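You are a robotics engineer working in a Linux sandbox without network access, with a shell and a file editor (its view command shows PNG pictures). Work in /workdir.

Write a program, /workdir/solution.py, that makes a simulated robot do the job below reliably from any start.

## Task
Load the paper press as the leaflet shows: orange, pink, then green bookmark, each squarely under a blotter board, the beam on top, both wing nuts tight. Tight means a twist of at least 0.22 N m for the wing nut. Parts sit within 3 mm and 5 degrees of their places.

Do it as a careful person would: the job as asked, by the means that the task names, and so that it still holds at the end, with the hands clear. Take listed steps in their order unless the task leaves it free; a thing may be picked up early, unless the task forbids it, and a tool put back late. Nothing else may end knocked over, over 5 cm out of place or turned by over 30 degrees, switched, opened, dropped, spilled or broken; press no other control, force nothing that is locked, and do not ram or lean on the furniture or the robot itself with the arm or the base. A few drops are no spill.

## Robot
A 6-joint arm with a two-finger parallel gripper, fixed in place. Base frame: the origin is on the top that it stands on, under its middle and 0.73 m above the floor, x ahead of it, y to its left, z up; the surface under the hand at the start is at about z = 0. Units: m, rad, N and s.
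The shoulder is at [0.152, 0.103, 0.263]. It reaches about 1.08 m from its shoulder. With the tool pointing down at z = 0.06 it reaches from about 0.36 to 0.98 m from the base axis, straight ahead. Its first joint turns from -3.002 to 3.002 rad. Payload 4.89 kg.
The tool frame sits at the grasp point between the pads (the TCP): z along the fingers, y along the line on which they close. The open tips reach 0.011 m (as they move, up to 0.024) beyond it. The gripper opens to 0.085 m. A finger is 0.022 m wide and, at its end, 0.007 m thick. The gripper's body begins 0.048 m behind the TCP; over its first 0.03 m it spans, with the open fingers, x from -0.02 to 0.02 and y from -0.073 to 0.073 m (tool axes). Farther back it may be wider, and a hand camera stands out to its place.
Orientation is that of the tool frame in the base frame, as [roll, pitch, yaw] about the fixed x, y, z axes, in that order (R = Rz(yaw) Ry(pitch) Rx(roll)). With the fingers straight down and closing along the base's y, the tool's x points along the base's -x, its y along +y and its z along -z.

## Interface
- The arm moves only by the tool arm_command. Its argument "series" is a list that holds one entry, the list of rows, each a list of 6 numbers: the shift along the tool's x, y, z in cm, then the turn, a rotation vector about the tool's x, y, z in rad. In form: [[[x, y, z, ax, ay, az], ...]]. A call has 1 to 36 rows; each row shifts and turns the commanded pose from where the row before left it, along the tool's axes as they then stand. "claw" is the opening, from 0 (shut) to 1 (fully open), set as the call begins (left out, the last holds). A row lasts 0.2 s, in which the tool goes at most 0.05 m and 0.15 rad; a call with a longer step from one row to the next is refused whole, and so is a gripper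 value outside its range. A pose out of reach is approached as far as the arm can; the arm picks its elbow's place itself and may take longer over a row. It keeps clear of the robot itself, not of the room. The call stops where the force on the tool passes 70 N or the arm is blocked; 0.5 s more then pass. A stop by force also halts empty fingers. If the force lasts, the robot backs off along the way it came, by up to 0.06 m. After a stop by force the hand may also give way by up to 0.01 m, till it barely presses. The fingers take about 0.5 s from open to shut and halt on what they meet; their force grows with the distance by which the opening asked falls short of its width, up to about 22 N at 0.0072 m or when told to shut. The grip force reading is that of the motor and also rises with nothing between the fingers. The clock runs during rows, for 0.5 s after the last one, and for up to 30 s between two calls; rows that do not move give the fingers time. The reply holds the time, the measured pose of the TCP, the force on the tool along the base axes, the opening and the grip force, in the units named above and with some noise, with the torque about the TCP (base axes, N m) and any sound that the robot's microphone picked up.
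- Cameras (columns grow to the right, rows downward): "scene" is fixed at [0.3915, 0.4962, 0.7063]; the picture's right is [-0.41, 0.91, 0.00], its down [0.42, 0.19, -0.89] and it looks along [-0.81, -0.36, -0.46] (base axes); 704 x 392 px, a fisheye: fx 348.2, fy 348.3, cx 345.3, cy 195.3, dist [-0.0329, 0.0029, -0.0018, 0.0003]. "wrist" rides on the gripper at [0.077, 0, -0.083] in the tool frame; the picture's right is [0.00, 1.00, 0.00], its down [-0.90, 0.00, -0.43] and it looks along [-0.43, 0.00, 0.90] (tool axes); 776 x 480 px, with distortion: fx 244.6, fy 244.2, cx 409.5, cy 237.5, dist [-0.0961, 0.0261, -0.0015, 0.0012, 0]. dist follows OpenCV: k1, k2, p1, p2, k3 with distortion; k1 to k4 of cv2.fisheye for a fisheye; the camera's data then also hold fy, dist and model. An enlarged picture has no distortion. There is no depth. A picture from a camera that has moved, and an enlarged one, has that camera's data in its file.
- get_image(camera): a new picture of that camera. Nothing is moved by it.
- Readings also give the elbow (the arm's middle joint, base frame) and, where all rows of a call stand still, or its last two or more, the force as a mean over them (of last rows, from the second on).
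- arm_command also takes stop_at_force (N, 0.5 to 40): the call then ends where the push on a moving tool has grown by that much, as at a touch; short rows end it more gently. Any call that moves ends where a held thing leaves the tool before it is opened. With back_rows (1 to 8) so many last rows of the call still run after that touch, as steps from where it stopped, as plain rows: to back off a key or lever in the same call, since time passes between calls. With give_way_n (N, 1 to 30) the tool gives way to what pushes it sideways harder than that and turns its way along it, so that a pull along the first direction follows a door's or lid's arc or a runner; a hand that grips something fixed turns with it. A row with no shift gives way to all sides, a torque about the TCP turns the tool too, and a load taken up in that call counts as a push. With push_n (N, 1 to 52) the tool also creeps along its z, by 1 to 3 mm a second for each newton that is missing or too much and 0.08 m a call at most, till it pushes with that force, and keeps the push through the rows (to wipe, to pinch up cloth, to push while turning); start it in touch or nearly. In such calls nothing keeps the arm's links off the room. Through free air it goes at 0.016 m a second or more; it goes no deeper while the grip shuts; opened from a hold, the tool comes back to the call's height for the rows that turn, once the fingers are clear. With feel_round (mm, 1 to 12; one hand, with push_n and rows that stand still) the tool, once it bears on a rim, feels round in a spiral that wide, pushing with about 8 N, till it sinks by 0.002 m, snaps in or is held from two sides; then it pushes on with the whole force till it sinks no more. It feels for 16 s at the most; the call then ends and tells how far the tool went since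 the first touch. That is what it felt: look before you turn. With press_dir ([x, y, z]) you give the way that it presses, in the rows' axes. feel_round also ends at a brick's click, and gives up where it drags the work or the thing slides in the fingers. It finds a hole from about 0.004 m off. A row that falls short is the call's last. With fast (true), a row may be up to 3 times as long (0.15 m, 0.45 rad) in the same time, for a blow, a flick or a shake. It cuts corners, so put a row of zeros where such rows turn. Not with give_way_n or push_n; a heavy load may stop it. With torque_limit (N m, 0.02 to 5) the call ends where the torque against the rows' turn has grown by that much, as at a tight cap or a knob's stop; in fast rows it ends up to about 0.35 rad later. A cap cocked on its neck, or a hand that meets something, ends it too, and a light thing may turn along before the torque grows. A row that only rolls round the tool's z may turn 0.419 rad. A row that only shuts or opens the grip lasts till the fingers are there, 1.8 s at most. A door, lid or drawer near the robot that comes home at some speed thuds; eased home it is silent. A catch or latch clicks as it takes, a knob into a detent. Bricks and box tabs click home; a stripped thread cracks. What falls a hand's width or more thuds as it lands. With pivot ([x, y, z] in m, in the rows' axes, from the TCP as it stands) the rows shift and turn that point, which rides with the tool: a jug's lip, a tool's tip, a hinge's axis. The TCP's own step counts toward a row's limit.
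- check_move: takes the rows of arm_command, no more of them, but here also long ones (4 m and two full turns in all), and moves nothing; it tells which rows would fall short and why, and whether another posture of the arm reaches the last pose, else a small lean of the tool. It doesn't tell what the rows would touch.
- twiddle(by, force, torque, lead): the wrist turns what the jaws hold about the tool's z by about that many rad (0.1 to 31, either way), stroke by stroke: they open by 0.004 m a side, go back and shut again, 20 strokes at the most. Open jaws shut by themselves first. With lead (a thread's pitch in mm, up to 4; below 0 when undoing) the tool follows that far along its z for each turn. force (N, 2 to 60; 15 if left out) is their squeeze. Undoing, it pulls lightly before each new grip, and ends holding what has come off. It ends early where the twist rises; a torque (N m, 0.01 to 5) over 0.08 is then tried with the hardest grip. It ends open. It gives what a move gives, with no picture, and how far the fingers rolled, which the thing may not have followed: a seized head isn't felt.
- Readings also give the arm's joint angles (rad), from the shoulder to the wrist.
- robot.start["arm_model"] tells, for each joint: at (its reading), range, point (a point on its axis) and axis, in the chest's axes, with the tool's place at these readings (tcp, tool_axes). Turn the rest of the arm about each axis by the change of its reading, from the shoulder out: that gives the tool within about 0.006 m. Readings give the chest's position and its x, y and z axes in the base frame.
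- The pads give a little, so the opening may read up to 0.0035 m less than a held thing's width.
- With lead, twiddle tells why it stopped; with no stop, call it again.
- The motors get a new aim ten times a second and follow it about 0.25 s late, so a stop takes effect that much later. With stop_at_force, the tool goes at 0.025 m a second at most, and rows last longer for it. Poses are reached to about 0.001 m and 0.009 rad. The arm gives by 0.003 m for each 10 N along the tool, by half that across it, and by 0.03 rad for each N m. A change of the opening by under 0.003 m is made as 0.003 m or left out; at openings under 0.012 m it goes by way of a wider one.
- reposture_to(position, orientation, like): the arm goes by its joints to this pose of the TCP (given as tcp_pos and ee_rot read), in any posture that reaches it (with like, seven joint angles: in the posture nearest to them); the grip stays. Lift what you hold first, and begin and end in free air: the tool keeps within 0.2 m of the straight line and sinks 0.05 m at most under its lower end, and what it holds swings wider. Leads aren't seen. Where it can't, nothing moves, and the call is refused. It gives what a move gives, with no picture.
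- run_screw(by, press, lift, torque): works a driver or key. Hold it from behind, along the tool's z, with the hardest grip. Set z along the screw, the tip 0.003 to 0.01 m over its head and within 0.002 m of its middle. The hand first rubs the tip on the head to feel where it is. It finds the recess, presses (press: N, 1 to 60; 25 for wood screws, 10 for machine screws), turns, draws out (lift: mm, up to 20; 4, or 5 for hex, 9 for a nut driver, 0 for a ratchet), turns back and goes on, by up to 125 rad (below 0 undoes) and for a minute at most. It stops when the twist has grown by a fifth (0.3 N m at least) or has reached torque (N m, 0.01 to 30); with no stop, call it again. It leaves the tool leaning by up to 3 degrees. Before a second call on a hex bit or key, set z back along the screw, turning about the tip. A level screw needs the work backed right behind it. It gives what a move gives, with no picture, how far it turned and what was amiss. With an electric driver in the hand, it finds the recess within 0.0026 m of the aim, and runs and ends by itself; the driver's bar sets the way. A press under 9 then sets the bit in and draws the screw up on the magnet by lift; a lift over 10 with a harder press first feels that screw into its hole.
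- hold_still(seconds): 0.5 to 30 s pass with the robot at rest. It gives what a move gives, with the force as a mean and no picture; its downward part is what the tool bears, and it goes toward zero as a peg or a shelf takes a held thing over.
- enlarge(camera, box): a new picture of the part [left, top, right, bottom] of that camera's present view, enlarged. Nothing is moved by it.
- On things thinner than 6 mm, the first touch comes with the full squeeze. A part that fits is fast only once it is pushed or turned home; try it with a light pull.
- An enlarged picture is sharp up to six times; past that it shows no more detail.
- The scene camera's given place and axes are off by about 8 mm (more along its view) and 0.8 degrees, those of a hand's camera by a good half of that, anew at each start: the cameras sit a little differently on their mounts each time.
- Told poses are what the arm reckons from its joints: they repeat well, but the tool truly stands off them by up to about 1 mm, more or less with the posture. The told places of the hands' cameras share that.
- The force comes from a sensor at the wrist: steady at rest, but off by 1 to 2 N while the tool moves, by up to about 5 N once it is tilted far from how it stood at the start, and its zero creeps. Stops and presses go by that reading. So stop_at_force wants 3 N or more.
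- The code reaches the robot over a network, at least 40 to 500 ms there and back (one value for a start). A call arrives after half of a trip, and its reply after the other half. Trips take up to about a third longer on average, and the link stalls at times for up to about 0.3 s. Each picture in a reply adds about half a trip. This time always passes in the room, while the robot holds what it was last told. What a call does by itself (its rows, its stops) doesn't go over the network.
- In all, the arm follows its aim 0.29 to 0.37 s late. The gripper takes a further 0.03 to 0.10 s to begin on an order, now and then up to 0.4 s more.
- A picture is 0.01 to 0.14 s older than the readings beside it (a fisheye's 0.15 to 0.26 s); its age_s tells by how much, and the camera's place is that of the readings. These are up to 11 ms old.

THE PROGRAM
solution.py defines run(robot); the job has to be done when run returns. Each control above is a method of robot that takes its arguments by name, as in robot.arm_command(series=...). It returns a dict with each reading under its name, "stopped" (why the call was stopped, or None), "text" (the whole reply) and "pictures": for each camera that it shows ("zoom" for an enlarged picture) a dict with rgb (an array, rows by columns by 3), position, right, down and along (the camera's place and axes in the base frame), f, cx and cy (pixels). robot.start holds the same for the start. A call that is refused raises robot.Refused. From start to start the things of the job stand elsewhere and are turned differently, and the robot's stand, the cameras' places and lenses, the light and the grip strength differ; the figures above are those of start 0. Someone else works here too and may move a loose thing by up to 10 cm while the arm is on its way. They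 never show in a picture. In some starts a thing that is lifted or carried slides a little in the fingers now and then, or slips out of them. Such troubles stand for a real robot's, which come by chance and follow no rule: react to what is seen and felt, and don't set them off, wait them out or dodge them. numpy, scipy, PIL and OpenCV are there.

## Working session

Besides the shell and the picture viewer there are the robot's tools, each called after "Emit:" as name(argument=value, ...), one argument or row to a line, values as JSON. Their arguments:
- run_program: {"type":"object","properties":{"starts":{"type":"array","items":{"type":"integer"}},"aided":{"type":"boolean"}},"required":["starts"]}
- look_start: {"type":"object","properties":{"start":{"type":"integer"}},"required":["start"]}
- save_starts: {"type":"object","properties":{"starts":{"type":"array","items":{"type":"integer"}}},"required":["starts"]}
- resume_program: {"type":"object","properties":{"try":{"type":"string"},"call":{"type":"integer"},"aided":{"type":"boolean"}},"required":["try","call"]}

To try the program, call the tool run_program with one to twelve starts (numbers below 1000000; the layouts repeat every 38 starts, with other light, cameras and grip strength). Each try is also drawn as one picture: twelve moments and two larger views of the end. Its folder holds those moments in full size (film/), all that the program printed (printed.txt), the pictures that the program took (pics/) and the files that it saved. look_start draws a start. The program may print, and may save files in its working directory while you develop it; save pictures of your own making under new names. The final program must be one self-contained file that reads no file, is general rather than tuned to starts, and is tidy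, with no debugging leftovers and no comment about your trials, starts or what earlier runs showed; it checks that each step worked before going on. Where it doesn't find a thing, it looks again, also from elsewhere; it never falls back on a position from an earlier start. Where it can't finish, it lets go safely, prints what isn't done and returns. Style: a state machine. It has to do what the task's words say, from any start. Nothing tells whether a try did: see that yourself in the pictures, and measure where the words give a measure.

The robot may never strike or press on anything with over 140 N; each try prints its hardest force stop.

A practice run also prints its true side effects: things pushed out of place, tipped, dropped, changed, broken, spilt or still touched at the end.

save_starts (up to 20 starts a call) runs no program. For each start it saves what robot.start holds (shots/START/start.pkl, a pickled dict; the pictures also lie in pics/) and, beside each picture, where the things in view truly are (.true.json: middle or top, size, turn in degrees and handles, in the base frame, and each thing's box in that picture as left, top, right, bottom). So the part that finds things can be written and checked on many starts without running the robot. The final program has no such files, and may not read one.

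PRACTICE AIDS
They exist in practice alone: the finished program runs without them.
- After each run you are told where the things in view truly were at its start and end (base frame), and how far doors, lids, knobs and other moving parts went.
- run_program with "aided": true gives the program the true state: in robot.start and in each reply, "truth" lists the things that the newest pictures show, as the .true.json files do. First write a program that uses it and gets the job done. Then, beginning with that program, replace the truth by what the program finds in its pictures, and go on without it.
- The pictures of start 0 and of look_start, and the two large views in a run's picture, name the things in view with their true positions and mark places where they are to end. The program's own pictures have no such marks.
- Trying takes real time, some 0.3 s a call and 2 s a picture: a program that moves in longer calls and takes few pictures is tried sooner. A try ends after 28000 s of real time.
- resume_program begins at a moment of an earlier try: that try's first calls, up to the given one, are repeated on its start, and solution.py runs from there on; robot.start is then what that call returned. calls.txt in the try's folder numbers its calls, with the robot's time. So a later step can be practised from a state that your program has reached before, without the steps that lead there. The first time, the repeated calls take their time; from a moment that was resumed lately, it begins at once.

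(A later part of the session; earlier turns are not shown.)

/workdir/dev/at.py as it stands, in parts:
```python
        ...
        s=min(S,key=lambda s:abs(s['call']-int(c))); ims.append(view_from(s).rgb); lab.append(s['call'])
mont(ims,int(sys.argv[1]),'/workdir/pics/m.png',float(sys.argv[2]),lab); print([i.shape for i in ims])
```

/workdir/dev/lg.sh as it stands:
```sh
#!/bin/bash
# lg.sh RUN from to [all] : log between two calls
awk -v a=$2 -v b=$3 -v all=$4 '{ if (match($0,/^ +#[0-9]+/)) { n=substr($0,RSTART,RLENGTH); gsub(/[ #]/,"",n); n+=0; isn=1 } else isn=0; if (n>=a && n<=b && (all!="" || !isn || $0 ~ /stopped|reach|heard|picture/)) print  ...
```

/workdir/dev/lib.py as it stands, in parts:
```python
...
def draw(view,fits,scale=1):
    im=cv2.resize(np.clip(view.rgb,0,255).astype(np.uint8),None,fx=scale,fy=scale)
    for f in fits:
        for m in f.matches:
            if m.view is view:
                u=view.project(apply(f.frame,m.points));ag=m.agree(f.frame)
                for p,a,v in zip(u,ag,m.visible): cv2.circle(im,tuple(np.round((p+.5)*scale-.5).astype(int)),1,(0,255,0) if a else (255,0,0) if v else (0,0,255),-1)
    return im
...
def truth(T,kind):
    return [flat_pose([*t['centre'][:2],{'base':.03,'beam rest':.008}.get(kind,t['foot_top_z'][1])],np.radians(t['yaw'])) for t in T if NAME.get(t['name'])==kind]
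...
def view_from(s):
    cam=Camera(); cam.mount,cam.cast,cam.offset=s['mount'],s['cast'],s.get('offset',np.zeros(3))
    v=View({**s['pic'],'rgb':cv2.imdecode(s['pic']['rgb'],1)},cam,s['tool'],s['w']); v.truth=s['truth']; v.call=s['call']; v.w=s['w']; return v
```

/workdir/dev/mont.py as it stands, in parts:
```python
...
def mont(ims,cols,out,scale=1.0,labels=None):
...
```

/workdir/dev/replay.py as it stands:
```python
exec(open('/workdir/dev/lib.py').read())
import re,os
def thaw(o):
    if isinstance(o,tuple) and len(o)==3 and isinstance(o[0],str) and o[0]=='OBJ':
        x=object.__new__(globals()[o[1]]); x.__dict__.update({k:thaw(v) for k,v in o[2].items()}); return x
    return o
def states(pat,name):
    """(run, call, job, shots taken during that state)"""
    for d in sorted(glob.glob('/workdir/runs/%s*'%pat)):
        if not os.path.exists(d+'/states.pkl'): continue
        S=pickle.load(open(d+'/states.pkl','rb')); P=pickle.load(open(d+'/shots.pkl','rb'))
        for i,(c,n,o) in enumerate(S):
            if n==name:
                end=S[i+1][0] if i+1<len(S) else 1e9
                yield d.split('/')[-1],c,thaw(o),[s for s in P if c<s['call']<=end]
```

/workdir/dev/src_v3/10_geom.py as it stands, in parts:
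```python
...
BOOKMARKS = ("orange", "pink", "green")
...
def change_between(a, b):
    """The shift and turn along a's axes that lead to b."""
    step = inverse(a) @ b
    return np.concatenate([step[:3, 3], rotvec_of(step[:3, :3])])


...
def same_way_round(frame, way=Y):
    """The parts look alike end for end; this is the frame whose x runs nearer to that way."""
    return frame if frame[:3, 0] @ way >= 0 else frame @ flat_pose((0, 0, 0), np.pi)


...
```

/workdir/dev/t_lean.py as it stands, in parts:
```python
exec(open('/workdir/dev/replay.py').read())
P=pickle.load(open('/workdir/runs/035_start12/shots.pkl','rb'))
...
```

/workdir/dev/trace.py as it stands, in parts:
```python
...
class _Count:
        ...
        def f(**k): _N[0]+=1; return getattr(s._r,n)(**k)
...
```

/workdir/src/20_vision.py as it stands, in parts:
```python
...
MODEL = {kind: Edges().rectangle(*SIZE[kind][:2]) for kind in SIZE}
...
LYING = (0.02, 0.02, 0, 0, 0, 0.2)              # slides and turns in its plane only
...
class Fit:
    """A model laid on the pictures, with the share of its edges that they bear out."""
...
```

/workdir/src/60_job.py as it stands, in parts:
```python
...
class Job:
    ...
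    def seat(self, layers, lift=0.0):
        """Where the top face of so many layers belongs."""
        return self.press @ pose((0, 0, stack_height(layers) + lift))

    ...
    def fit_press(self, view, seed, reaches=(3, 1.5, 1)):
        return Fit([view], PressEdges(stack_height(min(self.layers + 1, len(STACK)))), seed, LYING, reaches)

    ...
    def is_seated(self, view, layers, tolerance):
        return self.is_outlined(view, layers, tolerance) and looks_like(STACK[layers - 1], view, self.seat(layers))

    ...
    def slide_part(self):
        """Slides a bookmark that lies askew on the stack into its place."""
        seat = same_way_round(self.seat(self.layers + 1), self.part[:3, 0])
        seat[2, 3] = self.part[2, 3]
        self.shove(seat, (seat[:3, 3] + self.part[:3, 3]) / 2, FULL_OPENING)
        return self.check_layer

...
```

View /workdir/pics/leaf.png

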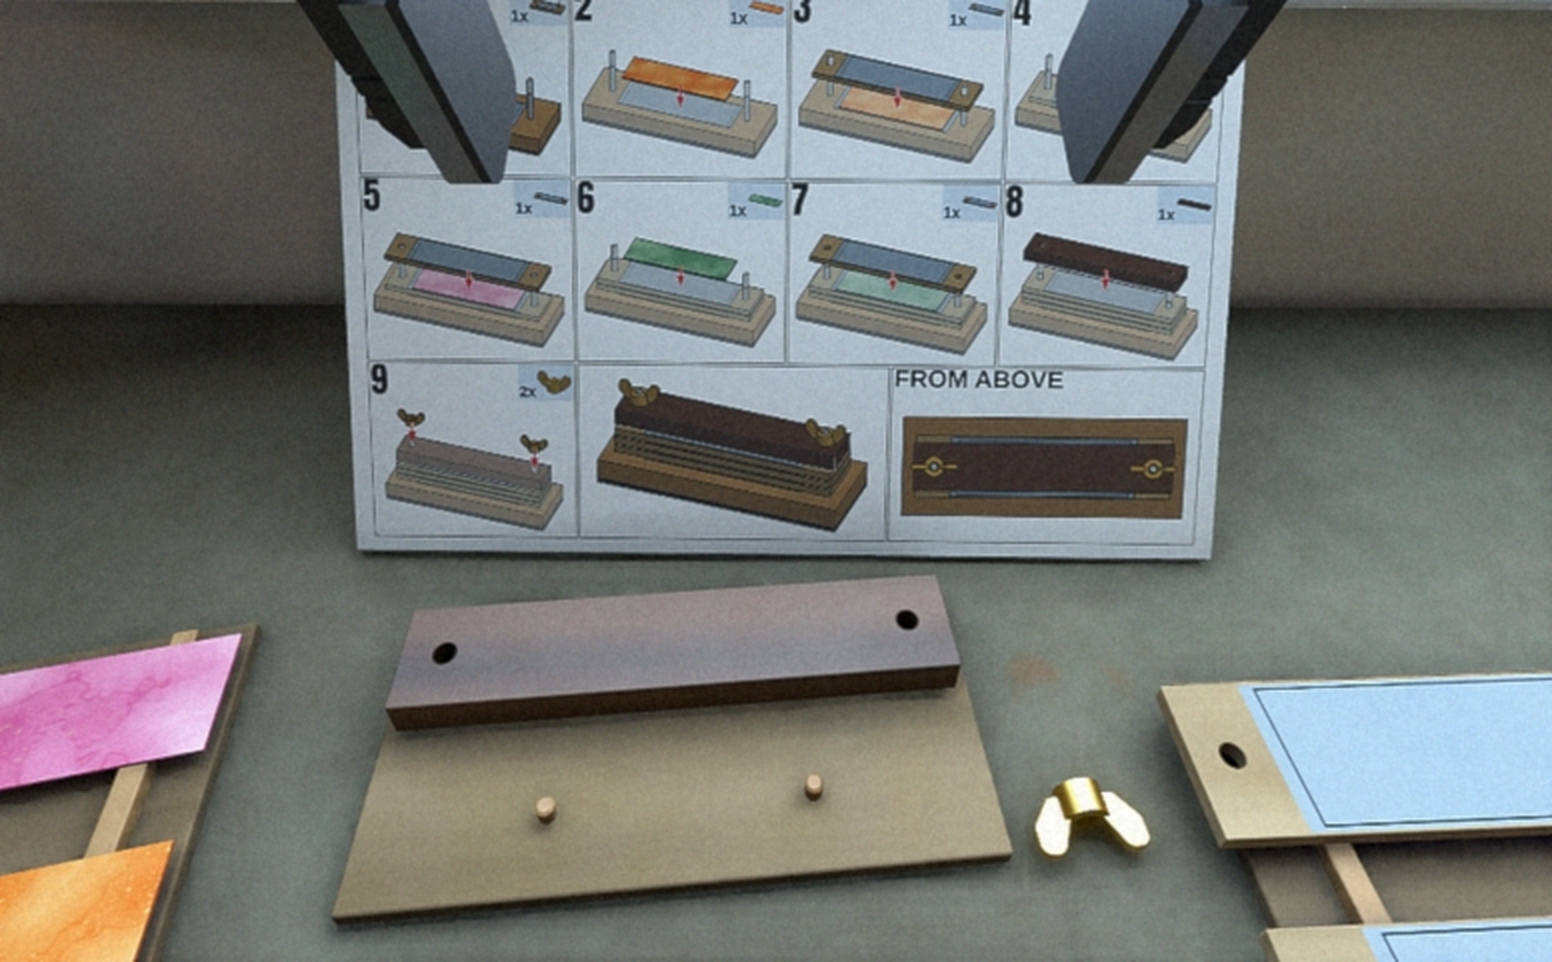

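```bash
cd /workdir && cat > dev/t_seat.py <<'EOF'
exec(open('/workdir/dev/replay.py').read())
ims=[];lab=[]
for pat in ('035','036'):
  for run,c,J,P in states(pat,'check_layer'):
    if J.kind not in BOOKMARKS or not P: continue
    v=view_from(P[-1]); J.press=J.fit_press(v,J.press).frame; seat=J.seat(J.layers+1)
    T=truth(v.truth,J.kind); B=truth(v.truth,'base')
    if not T or not B: continue
    e=change_between(same_way_round(B[0]),same_way_round(T[0])); f=Fit([v],MODEL[J.kind],seat,LYING,(3,1.5,1)); ok=J.is_seated(v,J.layers+1,.002)
    print(run,c,J.kind,'true %.0f %.0f %.0fdeg'%(e[0]*1e3,e[1]*1e3,np.degrees(e[5])),ok,'s%.2f'%f.score,f.sides,change_between(seat,f.frame)[[0,1,5]]*1e3)
    if ok and np.abs(e[:2]).max()>.0025: ims.append(draw(v,[f])[:,200:580]); lab.append(c)
if ims: mont(ims[:8],4,'/workdir/pics/m.png',1,lab)
EOF
python dev/t_seat.py
```

```text
035_start0 493 orange true -0 -1 -1deg True s1.00 [1. 1. 1. 1.] [-0.1  -0.55 -3.12]
035_start0 564 pink true -0 -1 0deg True s1.00 [1. 1. 1. 1.] [ 0.05 -0.08 -2.19]
035_start0 612 green true 1 -1 0deg True s0.91 [0.82 0.95 0.9  1.  ] [ 0.31 -0.73  0.11]
035_start11 130 orange true -0 -1 -1deg True s1.00 [1. 1. 1. 1.] [ 0.04 -0.4  -3.65]
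035_start11 180 pink true 0 0 0deg True s0.84 [1. 1. 0. 1.] [0.05 0.12 1.06]
035_start11 248 green true -0 -1 0deg True s0.94 [0.82 1.   1.   1.  ] [-0.14 -0.97  2.38]
035_start12 89 orange true 0 -1 0deg True s1.00 [1. 1. 1. 1.] [-0.05 -0.36 -1.07]
035_start12 136 pink true 0 0 0deg True s1.00 [1. 1. 1. 1.] [-0.89  0.21 -0.84]
035_start12 210 green true -1 0 0deg True s0.89 [1.  1.  0.3 1. ] [-0.55  0.05  0.16]
035_start16 107 orange true 1 0 0deg True s1.00 [1. 1. 1. 1.] [0.37 0.17 1.08]
035_start16 157 pink true 0 0 0deg True s1.00 [1. 1. 1. 1.] [-0.04  0.67 -0.94]
035_start16 216 green true 0 0 0deg True s0.98 [0.95 1.   1.   1.  ] [ 0.43 -0.24  4.42]
035_start28 218 orange true -1 0 0deg True s1.00 [1. 1. 1. 1.] [-0.66 -0.1   0.3 ]
035_start28 296 pink true 0 0 0deg True s1.00 [1. 1. 1. 1.] [-0.45  0.09 -2.02]
035_start28 370 green true -1 0 0deg True s0.77 [0.32 1.   1.   1.  ] [-0.62 -0.34  5.1 ]
035_start4 106 orange true 0 0 0deg True s1.00 [1. 1. 1. 1.] [-0.06  0.33  0.04]
035_start4 158 pink true 0 -1 0deg True s1.00 [1. 1. 1. 1.] [-0.32 -0.19  5.77]
035_start4 214 green true 0 -1 -1deg True s0.94 [0.91 1.   0.8  1.  ] [-0.09 -0.35  0.54]
036_start0 112 orange true -0 -1 0deg True s1.00 [1. 1. 1. 1.] [-0.23 -0.34  2.01]
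036_start11 160 orange true 0 1 0deg True s1.00 [1. 1. 1. 1.] [0.15 0.78 0.53]
036_start11 241 pink true 5 2 -2deg False s0.78 [0.82 1.   1.   0.  ] [  1.93   1.89 -22.99]
036_start11 255 pink true 2 1 -1deg False s0.92 [0.77 1.   1.   1.  ] [  1.8    0.92 -12.92]
036_start11 269 pink true 2 1 -1deg True s0.98 [0.95 1.   1.   1.  ] [ 1.3   0.87 -6.52]
036_start12 55 orange true 0 3 0deg False s0.47 [0.59 0.36 0.   0.9 ] [-0.04  1.97 14.48]
036_start12 69 orange true 1 1 0deg True s1.00 [1. 1. 1. 1.] [ 0.22  0.8  -4.77]
036_start12 200 pink true 0 0 0deg True s1.00 [1. 1. 1. 1.] [-0.5   0.27 -0.84]
036_start15 106 orange true 1 -1 0deg True s1.00 [1. 1. 1. 1.] [ 0.52 -0.06 -1.05]
036_start15 189 pink true 6 17 2deg True s0.64 [1.   0.23 1.   0.4 ] [-0.21  1.08  4.73]
036_start15 325 green true 1 -1 0deg True s0.88 [0.64 1.   1.   1.  ] [ 0.57 -0.07  0.86]
036_start16 45 orange true 2 11 -1deg True s0.75 [1.   0.36 1.   0.8 ] [ 1.3   0.93 -3.11]
036_start2 55 orange true 0 2 0deg False s0.92 [0.91 1.   1.   0.7 ] [-0.58  2.11  2.71]
036_start2 70 orange true 0 0 0deg True s1.00 [1. 1. 1. 1.] [0.07 0.59 2.22]
036_start20 75 orange true 1 0 0deg True s1.00 [1. 1. 1. 1.] [0.84 0.73 3.09]
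036_start26 55 orange true 2 3 -1deg True s0.75 [1.   0.27 1.   1.  ] [ 0.95  0.96 -2.19]
036_start26 178 pink true 2 12 -2deg True s0.67 [1.   0.18 1.   0.7 ] [ 0.69  0.57 -1.72]
036_start3 103 orange true -1 0 0deg True s1.00 [1. 1. 1. 1.] [-0.77  0.34  0.82]
036_start4 83 orange true 1 -1 0deg True s1.00 [1. 1. 1. 1.] [ 0.38 -0.38  0.9 ]
036_start4 256 pink true 0 -1 0deg True s0.95 [0.86 1.   1.   1.  ] [ 0.3  -0.51  0.64]
036_start8 45 orange true -0 13 -1deg True s0.72 [1.   0.23 1.   0.9 ] [-1.23  1.05 -2.14]
036_start8 206 pink true 0 -1 0deg True s1.00 [1. 1. 1. 1.] [ 0.18 -0.56 -0.05]
036_start8 327 green true 0 0 0deg True s0.94 [0.86 1.   0.9  1.  ] [-0.08  0.02  1.17]
036_start9 115 orange true 0 0 0deg True s1.00 [1. 1. 1. 1.] [ 0.09  0.65 -4.27]
036_start9 190 pink true 4 11 6deg True s0.69 [1.   0.41 0.9  0.4 ] [-0.23  1.29 -2.37]
```

View /workdir/pics/m.png

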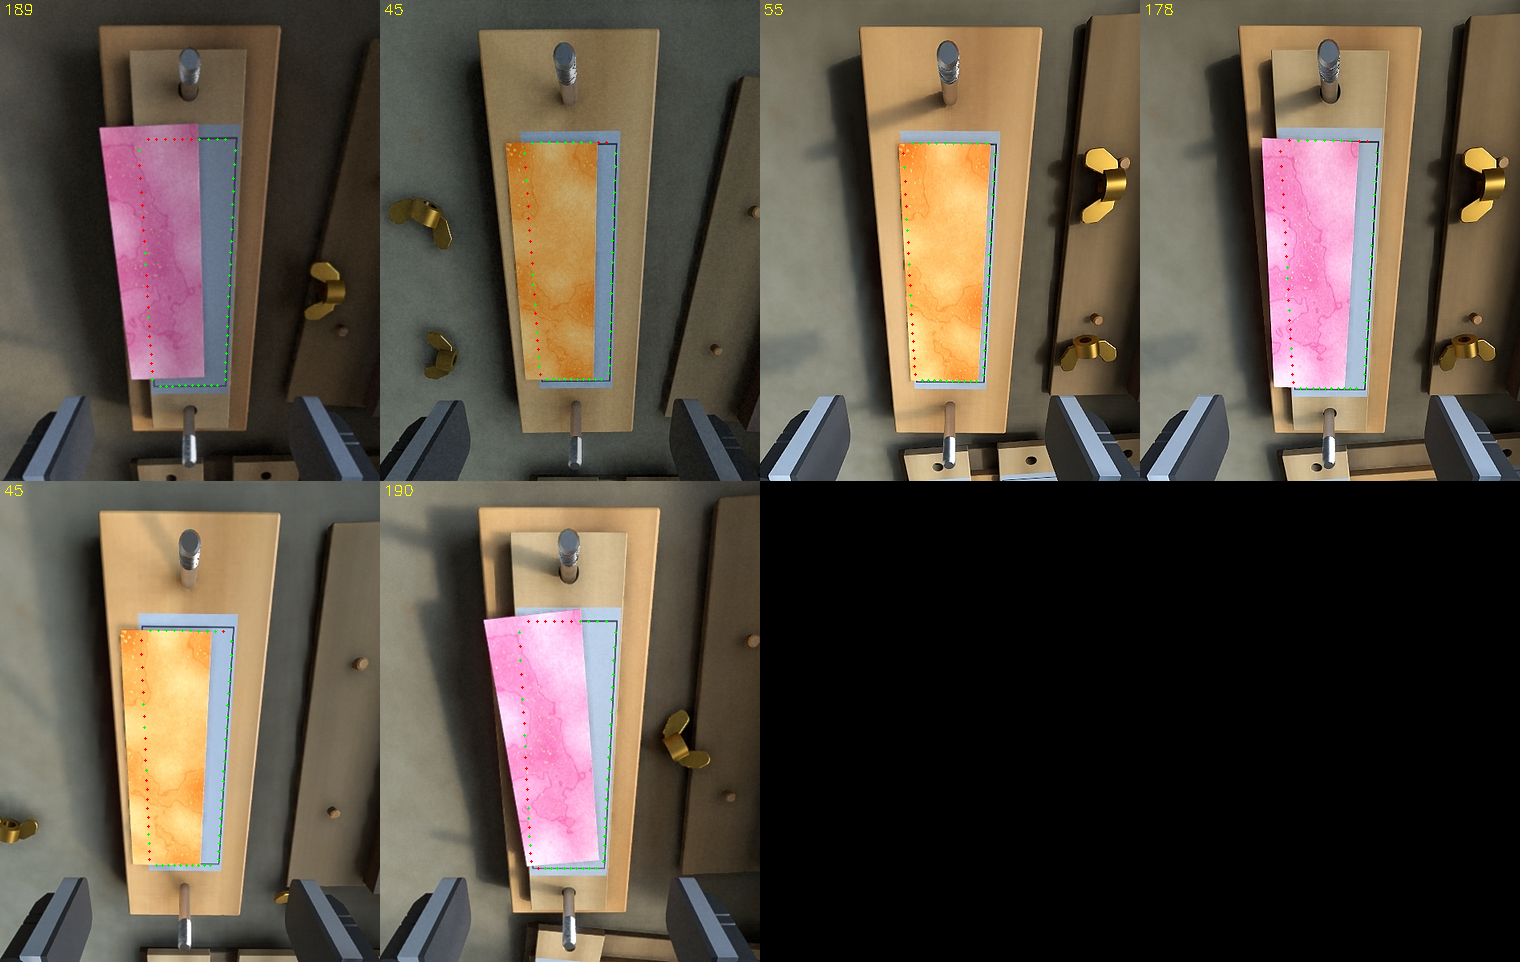

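```bash
cd /workdir && dev/lg.sh 036_start12 47 57 a | cut -c1-150 | grep -v picture; dev/lg.sh 036_start11 259 268 a | cut -c1-150| grep -v picture;  dev/lg.sh 036_start11 328 358 | cut -c1-230 | grep -v picture | head -12
```

```text
 #48 t89.9 (205.3 -445.7 156.9|-0.1 -0.1 87.8) w66.5 g0.0 F[-0.2 -0.3  0. ] Tz0.020 q6 0.07 
 < inspect (204.7 -434.4 31.9|0.0 0.0 87.2)  (0.1s)
 < find_part take_part  (0.1s)
== STATE take_part at call 49
> take_part
 < take_part slide_part  (0.0s)
== STATE slide_part at call 49
> slide_part
> shove (245.0 -430.9 31.9|0.0 0.0 90.1) [ 225. -433.   32.] 0.0850
> put_fingertips [ 225. -433.   24.] 3.0921 0.0850
 #51 t93.7 (224.7 -433.0 134.0|0.3 -0.3 177.1) w85.1 g0.0 F[ 0.2  0.  -0.1] Tz0.040 q6 -1.45 
 #52 t95.3 (225.2 -432.5 56.0|0.4 -0.1 177.1) w85.1 g0.1 F[0.  0.  0.3] Tz0.020 q6 -1.45 
 #53 t97.2 (225.1 -432.3 43.4|-0.3 0.1 177.1) w85.1 g0.2 F[0.6 0.  1. ] Tz0.040 q6 -1.45 stopped in row 6: FORCE
 < put_fingertips True  (0.0s)
 #54 t102.8 (264.3 -427.9 43.0|-0.2 0.3 179.9) w85.1 g0.5 F[-1.1 -0.6  3.5] Tz-0.010 q6 -1.41 
 #55 t104.0 (264.6 -427.7 71.6|0.3 -0.1 -180.0) w85.1 g0.0 F[0.3 0.  0.2] Tz0.010 q6 -1.41 
 < shove None  (0.0s)
 < slide_part check_layer  (0.0s)
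== STATE check_layer at call 55
> check_layer
 #56 t107.8 (244.8 -448.8 164.4|0.3 -0.1 90.5) w70.3 g0.0 F[ 0.1  0.1 -0.3] Tz0.020 q6 0.10 
 < check_press View (244.8 -431.0 29.9|0.0 0.0 90.1) (0.1s)
 < is_outlined False  (0.0s)
 < is_seated False  (0.0s)
 ! check_layer SETBACK the orange bookmark does not lie in its place
== STATE recover at call 57
> recover
> release
 #259 t445.2 (255.7 -456.9 204.8|0.0 0.0 90.6) w82.5 g0.0 F[ 0.2  0.  -0.7] Tz0.000 q6 0.12 
 < release None  (0.0s)
 < recover choose  (0.0s)
== STATE find_part at call 259
> find_part
> inspect pink (255.4 -439.0 41.5|0.0 0.0 90.7)
 #260 t446.6 (210.9 -451.7 156.2|0.0 0.0 90.6) w66.3 g0.0 F[ 0.1  0.  -0.5] Tz0.000 q6 0.03 
 #262 t448.2 (255.5 -451.1 156.6|0.1 0.1 90.6) w66.3 g0.0 F[ 0.1  0.5 -0.2] Tz0.000 q6 0.12 
 < inspect (254.4 -437.6 41.8|0.0 0.0 90.0)  (0.1s)
 < find_part take_part  (0.1s)
== STATE take_part at call 263
> take_part
 < take_part slide_part  (0.0s)
== STATE slide_part at call 263
> slide_part
> shove (255.4 -439.0 41.8|0.0 0.0 90.7) [ 255. -438.   42.] 0.0850
> put_fingertips [ 255. -438.   34.] 3.1413 0.0850
 #265 t452.3 (254.6 -438.7 144.4|-0.2 -0.3 180.0) w85.3 g0.1 F[ 0.3 -0.3 -0.6] Tz0.020 q6 -1.44 
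 #266 t454.1 (255.3 -438.2 66.8|-0.2 -0.3 180.0) w85.3 g0.0 F[ 0.3  0.4 -0.1] Tz0.000 q6 -1.44 
 #267 t456.1 (255.5 -438.3 52.4|-0.2 -0.1 180.0) w85.3 g0.0 F[-0.1  0.6  1. ] Tz0.010 q6 -1.44 stopped in row 6: FORCE
 < put_fingertips True  (0.0s)
 #268 t457.7 (255.5 -438.7 52.2|0.2 0.1 -179.4) w85.3 g0.4 F[0.1 0.9 2.8] Tz-0.070 q6 -1.45 
 < check_press View (255.2 -439.2 29.5|0.0 0.0 90.6) (0.1s)
 < is_outlined True  (0.0s)
 < is_seated True  (0.0s)
 < check_layer choose  (0.1s)
== STATE find_part at call 328
> find_part
 < find_parts []  (1.9s)
 < find_parts [(212.2 -165.1 19.2|0.2 0.8 84.8)]  (2.4s)
> inspect green (212.2 -165.1 19.2|0.2 0.8 84.8)
 < inspect (211.6 -164.8 17.2|0.2 0.8 84.8)  (0.1s)
 < find_part take_part  (4.5s)
== STATE take_part at call 336
```

```bash
cd /workdir && dev/lg.sh 036_start11 336 358 a | cut -c1-260 | grep -v picture | head -14; grep -n "inspect green" -A22 runs/035_start11/log.txt | cut -c1-250 | sed -n 1,26p
```

```text
 < inspect (211.6 -164.8 17.2|0.2 0.8 84.8)  (0.1s)
 < find_part take_part  (4.5s)
== STATE take_part at call 336
> take_part
 unreachable (211.8 -164.7 32.6|0.2 0.8 84.8) would fall short: row 2, 3 (row 2: the arm would meet the robot's body; short by 0.049 m and 0.0 rad; no clear posture reaches the last pose from here; it
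 unreachable (214.1 -139.8 32.4|0.2 0.8 84.8) would fall short: row 2, 3 (row 2: the arm would meet the robot's body; short by 0.063 m and 0.0 rad; no clear posture reaches the last pose from here; it
 unreachable (209.5 -189.6 32.7|0.2 0.8 84.8) would fall short: row 2, 3 (row 2: the arm would meet the robot's body; short by 0.034 m and 0.0 rad; no clear posture reaches the last pose from here; it
 unreachable (211.4 -169.6 33.7|10.7 -10.8 84.3) would fall short: row 2, 3 (row 2: the arm would meet the robot's body; short by 0.005 m and 0.0 rad; no clear posture reaches the last pose from here;
 unreachable (213.6 -144.7 33.5|10.7 -10.8 84.3) would fall short: row 2, 3 (row 2: the arm would meet the robot's body; short by 0.009 m and 0.0 rad; no clear posture reaches the last pose from here;
 unreachable (209.1 -194.5 33.9|10.7 -10.8 84.3) would fall short: row 2, 3 (row 2: the arm would meet the robot's body; short by 0.005 m and 0.0 rad; no clear posture reaches the last pose from here;
 unreachable (210.9 -174.2 33.5|21.3 -22.4 82.8) would fall short: row 3, 4 (row 3: the arm would meet the robot's body; short by 0.015 m and 0.0 rad; no clear posture reaches the last pose from here;
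 unreachable (205.8 -230.4 33.1|0.2 0.8 84.8) would fall short: row 3 (row 3: the arm would meet the robot's body; short by 0.043 m and 0.0 rad; no clear posture reaches the last pose from here; it do
 unreachable (213.2 -149.3 33.4|21.3 -22.4 82.8) would fall short: row 3, 4 (row 3: the arm would meet the robot's body; short by 0.015 m and 0.0 rad; no clear posture reaches the last pose from here;
 unreachable (208.7 -199.1 33.7|21.3 -22.4 82.8) would fall short: row 4 (row 4: the arm would meet the robot's body; short by 0.043 m and 0.0 rad; no clear posture reaches the last pose from here; it
419:> inspect green (212.1 -164.8 19.4|0.0 0.0 84.7)
420-      #214 t351.0 (213.9 -251.6 139.5|0.0 0.0 84.8) w66.3 g0.1 F[ 0.7  0.5 -0.3] Tz0.010 q6 0.17 
421-      #215 picture 68
422-      #216 t352.8 (251.5 -224.6 140.5|0.0 0.0 84.8) w66.3 g0.0 F[ 0.   0.  -0.5] Tz0.000 q6 0.33 
423-      #217 picture 69
424-  < inspect (211.6 -165.0 17.3|0.0 0.0 84.7)  (0.1s)
425-  < find_part take_part  (2.6s)
426-== STATE take_part at call 217
427-> take_part
428-   unreachable (211.6 -165.0 32.7|0.0 0.0 84.7) would fall short: row 2, 3 (row 2: the arm would meet the robot's body; short by 0.051 m and 0.0 rad; no clear posture reaches the last pose from here; it does with the tool turned by [0.209, 0.175,
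429-   unreachable (213.9 -140.1 32.7|0.0 0.0 84.7) would fall short: row 2, 3 (row 2: the arm would meet the robot's body; short by 0.065 m and 0.0 rad; no clear posture reaches the last pose from here; it does with the tool turned by [0.052, 0.524,
430-   unreachable (209.3 -189.9 32.7|0.0 0.0 84.7) would fall short: row 2, 3 (row 2: the arm would meet the robot's body; short by 0.035 m and 0.0 rad; no clear posture reaches the last pose from here; it does with the tool turned by [0.017, 0.262,
431-   unreachable (211.2 -169.9 33.8|10.6 -11.6 84.3) would fall short: row 2, 3 (row 2: the arm would meet the robot's body; short by 0.006 m and 0.0 rad; no clear posture reaches the last pose from here; it does with the tool turned by [0.017, 0.2
432-   unreachable (206.6 -219.8 32.7|0.0 0.0 84.7) would fall short: row 2, 3 (row 2: the arm would meet the robot's body; short by 0.013 m and 0.0 rad; no clear posture reaches the last pose from here; it does with the tool turned by [0.017, 0.262,
433-   unreachable (213.4 -145.0 33.8|10.6 -11.6 84.3) would fall short: row 2, 3 (row 2: the arm would meet the robot's body; short by 0.01 m and 0.0 rad; no clear posture reaches the last pose from here; it does with the tool turned by [0.017, 0.24
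434-   unreachable (208.9 -194.8 33.8|10.6 -11.6 84.3) would fall short: row 2, 3 (row 2: the arm would meet the robot's body; short by 0.006 m and 0.0 rad; no clear posture reaches the last pose from here; it does with the tool turned by [0.017, 0.2
435-   unreachable (210.7 -174.5 33.7|21.1 -23.2 82.8) would fall short: row 3, 4 (row 3: the arm would meet the robot's body; short by 0.016 m and 0.0 rad; no clear posture reaches the last pose from here; it does with the tool turned by [0.017, 0.2
436-   unreachable (205.6 -230.8 32.7|0.0 0.0 84.7) would fall short: row 3 (row 3: the arm would meet the robot's body; short by 0.044 m and 0.0 rad; no clear posture reaches the last pose from here; it does with the tool turned by [0.017, 0.262, 0.
437-   unreachable (206.1 -224.7 33.8|10.6 -11.6 84.3) would fall short: row 3 (row 3: the arm would meet the robot's body; short by 0.013 m and 0.0 rad; no clear posture reaches the last pose from here; it does with the tool turned by [0.017, 0.244,
438-   unreachable (213.0 -149.6 33.7|21.1 -23.2 82.8) would fall short: row 3, 4 (row 3: the arm would meet the robot's body; short by 0.016 m and 0.0 rad; no clear posture reaches the last pose from here; it does with the tool turned by [0.017, 0.2
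439-   unreachable (208.4 -199.4 33.7|21.1 -23.2 82.8) would fall short: row 4 (row 4: the arm would meet the robot's body; short by 0.043 m and 0.0 rad; no clear posture reaches the last pose from here; it does with the tool turned by [0.017, 0.227,
440-      #231 t357.6 (204.4 -245.7 133.2|10.6 -11.8 84.3) w60.5 g0.1 F[0.4 0.3 0.7] Tz0.020 q6 0.10 
441-      #232 t359.2 (205.0 -239.3 50.8|10.7 -11.8 84.4) w60.5 g0.0 F[-0.1  0.6  1.2] Tz0.000 q6 0.10 
```

```bash
cd /workdir && ls && wc -l src/*.py && cat src/10_geom.py
```

```text
build.py
dev
pics
runs
shots
solution.py
src
start0
tab.py
  176 src/10_geom.py
  384 src/20_vision.py
  162 src/30_nuts.py
  194 src/40_arm.py
  111 src/50_plan.py
  756 src/60_job.py
 1783 total
import contextlib
import copy
import functools
import itertools

import cv2
import numpy as np

MM = 0.001
X, Y, Z = np.eye(3)

# Sizes of the parts: length, width, thickness.  A flat part's frame sits in the middle
# of its top face, x along it.  A nut's frame sits under its hub, x along the wings.
SIZE = {
    "base": (0.250, 0.090, 0.030),
    "board": (0.226, 0.056, 0.008),
    "beam": (0.230, 0.044, 0.018),
    "beam rest": (0.240, 0.110, 0.008),
    "orange": (0.150, 0.050, 0.002),
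    "pink": (0.150, 0.050, 0.002),
    "green": (0.150, 0.050, 0.002),
}
BOOKMARKS = ("orange", "pink", "green")
NAMES = {"board": "blotter board", "beam": "beam", **{colour: f"{colour} bookmark" for colour in BOOKMARKS}}
STACK = ("orange", "board", "pink", "board", "green", "board", "beam")
OUTLINE = (0.152, 0.0503)       # the frame printed on each blotter
STUD_X, STUD_TOP, STUD_R, HOLE_R = 0.097, 0.062, 0.004, 0.005
STUDS = np.array([(STUD_X, 0, STUD_TOP), (-STUD_X, 0, STUD_TOP)])
RAIL_TOP = 0.016
HUB_R, HUB_H = 0.009, 0.011
WING_T = 0.0038
WING = MM * np.array([(6.0, 2.2), (13.0, 3.1), (20.0, 11.6), (20.5, 13.0), (20.5, 17.5), (20.2, 19.5),
                      (19.0, 21.2), (17.0, 22.0), (14.0, 22.0), (12.5, 21.5), (11.3, 20.5), (6.0, 10.5)])
NUT_MIDDLE = np.array([0, 0, 0.0105])
PITCH, LEAD_IN = 0.00125, 0.007         # a nut drops that far over its stud before the thread takes

FULL_OPENING = 0.085
WRIST_BACK = 0.242              # from the TCP back to the wrist's middle
CLEAR_HEIGHT = 0.13             # the TCP's height at which a held part passes over the studs
STILL = [0.0] * 6


# ---------------------------------------------------------------- geometry

def turn(rotvec):
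    return cv2.Rodrigues(np.asarray(rotvec, float))[0]


def rotvec_of(rotation):
    return cv2.Rodrigues(np.ascontiguousarray(rotation))[0].ravel()


def pose(position=(0, 0, 0), rotation=None):
    frame = np.eye(4)
    frame[:3, 3] = position
    if rotation is not None:
        frame[:3, :3] = rotation
    return frame


def flat_pose(position, yaw):
    return pose(position, turn(Z * yaw))


def inverse(frame):
    return pose(-frame[:3, :3].T @ frame[:3, 3], frame[:3, :3].T)


def apply(frame, points):
    return np.asarray(points) @ frame[:3, :3].T + frame[:3, 3]


def shifted(frame, offset):
    return pose(frame[:3, 3] + offset, frame[:3, :3])


def nudged(frame, change):
    """The frame after a small shift and turn along its own axes."""
    return frame @ pose(change[:3], turn(change[3:]))


def change_between(a, b):
    """The shift and turn along a's axes that lead to b."""
    step = inverse(a) @ b
    return np.concatenate([step[:3, 3], rotvec_of(step[:3, :3])])


def unit(vector):
    return vector / (np.linalg.norm(vector, axis=-1, keepdims=True) + 1e-12)


def rays_at(angles):
    return np.stack([np.cos(angles), np.sin(angles), 0 * angles], 1)


def wrap(angle, period=2 * np.pi):
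    return (angle + period / 2) % period - period / 2


def yaw_of(frame):
    return np.arctan2(frame[1, 0], frame[0, 0])


def tilt_of(frame):
    return np.arccos(np.clip(frame[2, 2], -1, 1))


def apart(a, b):
    """Distance between two frames, seen from above."""
    return np.linalg.norm(a[:2, 3] - b[:2, 3])


def is_near(a, b, distance):
    """Whether two points are that near to each other, seen from above."""
    return np.linalg.norm(a[:2] - b[:2]) < distance


def same_way_round(frame, way=Y):
    """The parts look alike end for end; this is the frame whose x runs nearer to that way."""
    return frame if frame[:3, 0] @ way >= 0 else frame @ flat_pose((0, 0, 0), np.pi)


def rotation_between(a, b):
    """The shortest turn that takes direction a to direction b."""
    axis = np.cross(a, b)
    return turn(unit(axis) * np.arctan2(np.linalg.norm(axis), a @ b))


def pointing_down(yaw, lean=0.0):
    """Tool axes with x (the camera's side) toward yaw; lean > 0 lowers the camera."""
    return turn(Z * yaw) @ np.diag([1.0, -1.0, -1.0]) @ turn(-Y * lean)


def box_corners(low, high):
    return np.array([(x, y, z) for x in (low[0], high[0]) for y in (low[1], high[1])
                     for z in (low[2], high[2])])


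def part_box(kind):
    length, width, thickness = SIZE[kind]
    return (-length / 2, -width / 2, -thickness), (length / 2, width / 2, 0.0)


def around(frame, kind, margin):
    """The corners of a box that holds a flat part with a margin."""
    low, high = part_box(kind)
    return apply(frame, box_corners(np.subtract(low, (margin, margin, 0)), np.add(high, (margin, margin, 0))))


def stack_height(layers):
    return sum(SIZE[kind][2] for kind in STACK[:layers])


def gap_under(nut):
    """The room between the beam and a nut on its stud, given in the frame of the press."""
    return nut[2, 3] - stack_height(len(STACK))


def finger_reach(opening):
    """How far the fingertips stand beyond the TCP; they swing on an arc."""
    return np.sqrt(0.05715 ** 2 - (opening / 2 - 0.0049) ** 2) - 0.0326


def hand_boxes(opening):
    """The gripper as boxes (low corner, high corner) in the tool frame, pads first."""
    tip, inner = finger_reach(opening), opening / 2
    one_side = [((-0.011, inner, tip - 0.038), (0.011, inner + 0.0075, tip)),
                ((-0.008, inner, tip - 0.038), (0.008, inner + 0.016, tip - 0.020)),
                ((-0.014, inner, tip - 0.058), (0.014, inner + 0.032, tip - 0.038)),
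                ((-0.020, 0.005, -0.080), (0.020, inner + 0.014, tip - 0.038)),
                ((-0.014, 0.020, -0.095), (0.014, max(0.069, inner + 0.032), tip - 0.058))]
    boxes = []
    for low, high in one_side:
        boxes += [(low, high), ((low[0], -high[1], low[2]), (high[0], -low[1], high[2]))]
    return boxes + [((-0.031, -0.040, -0.100), (0.031, 0.040, -0.062)),
                    ((-0.038, -0.040, -0.150), (0.038, 0.040, -0.100))]
```

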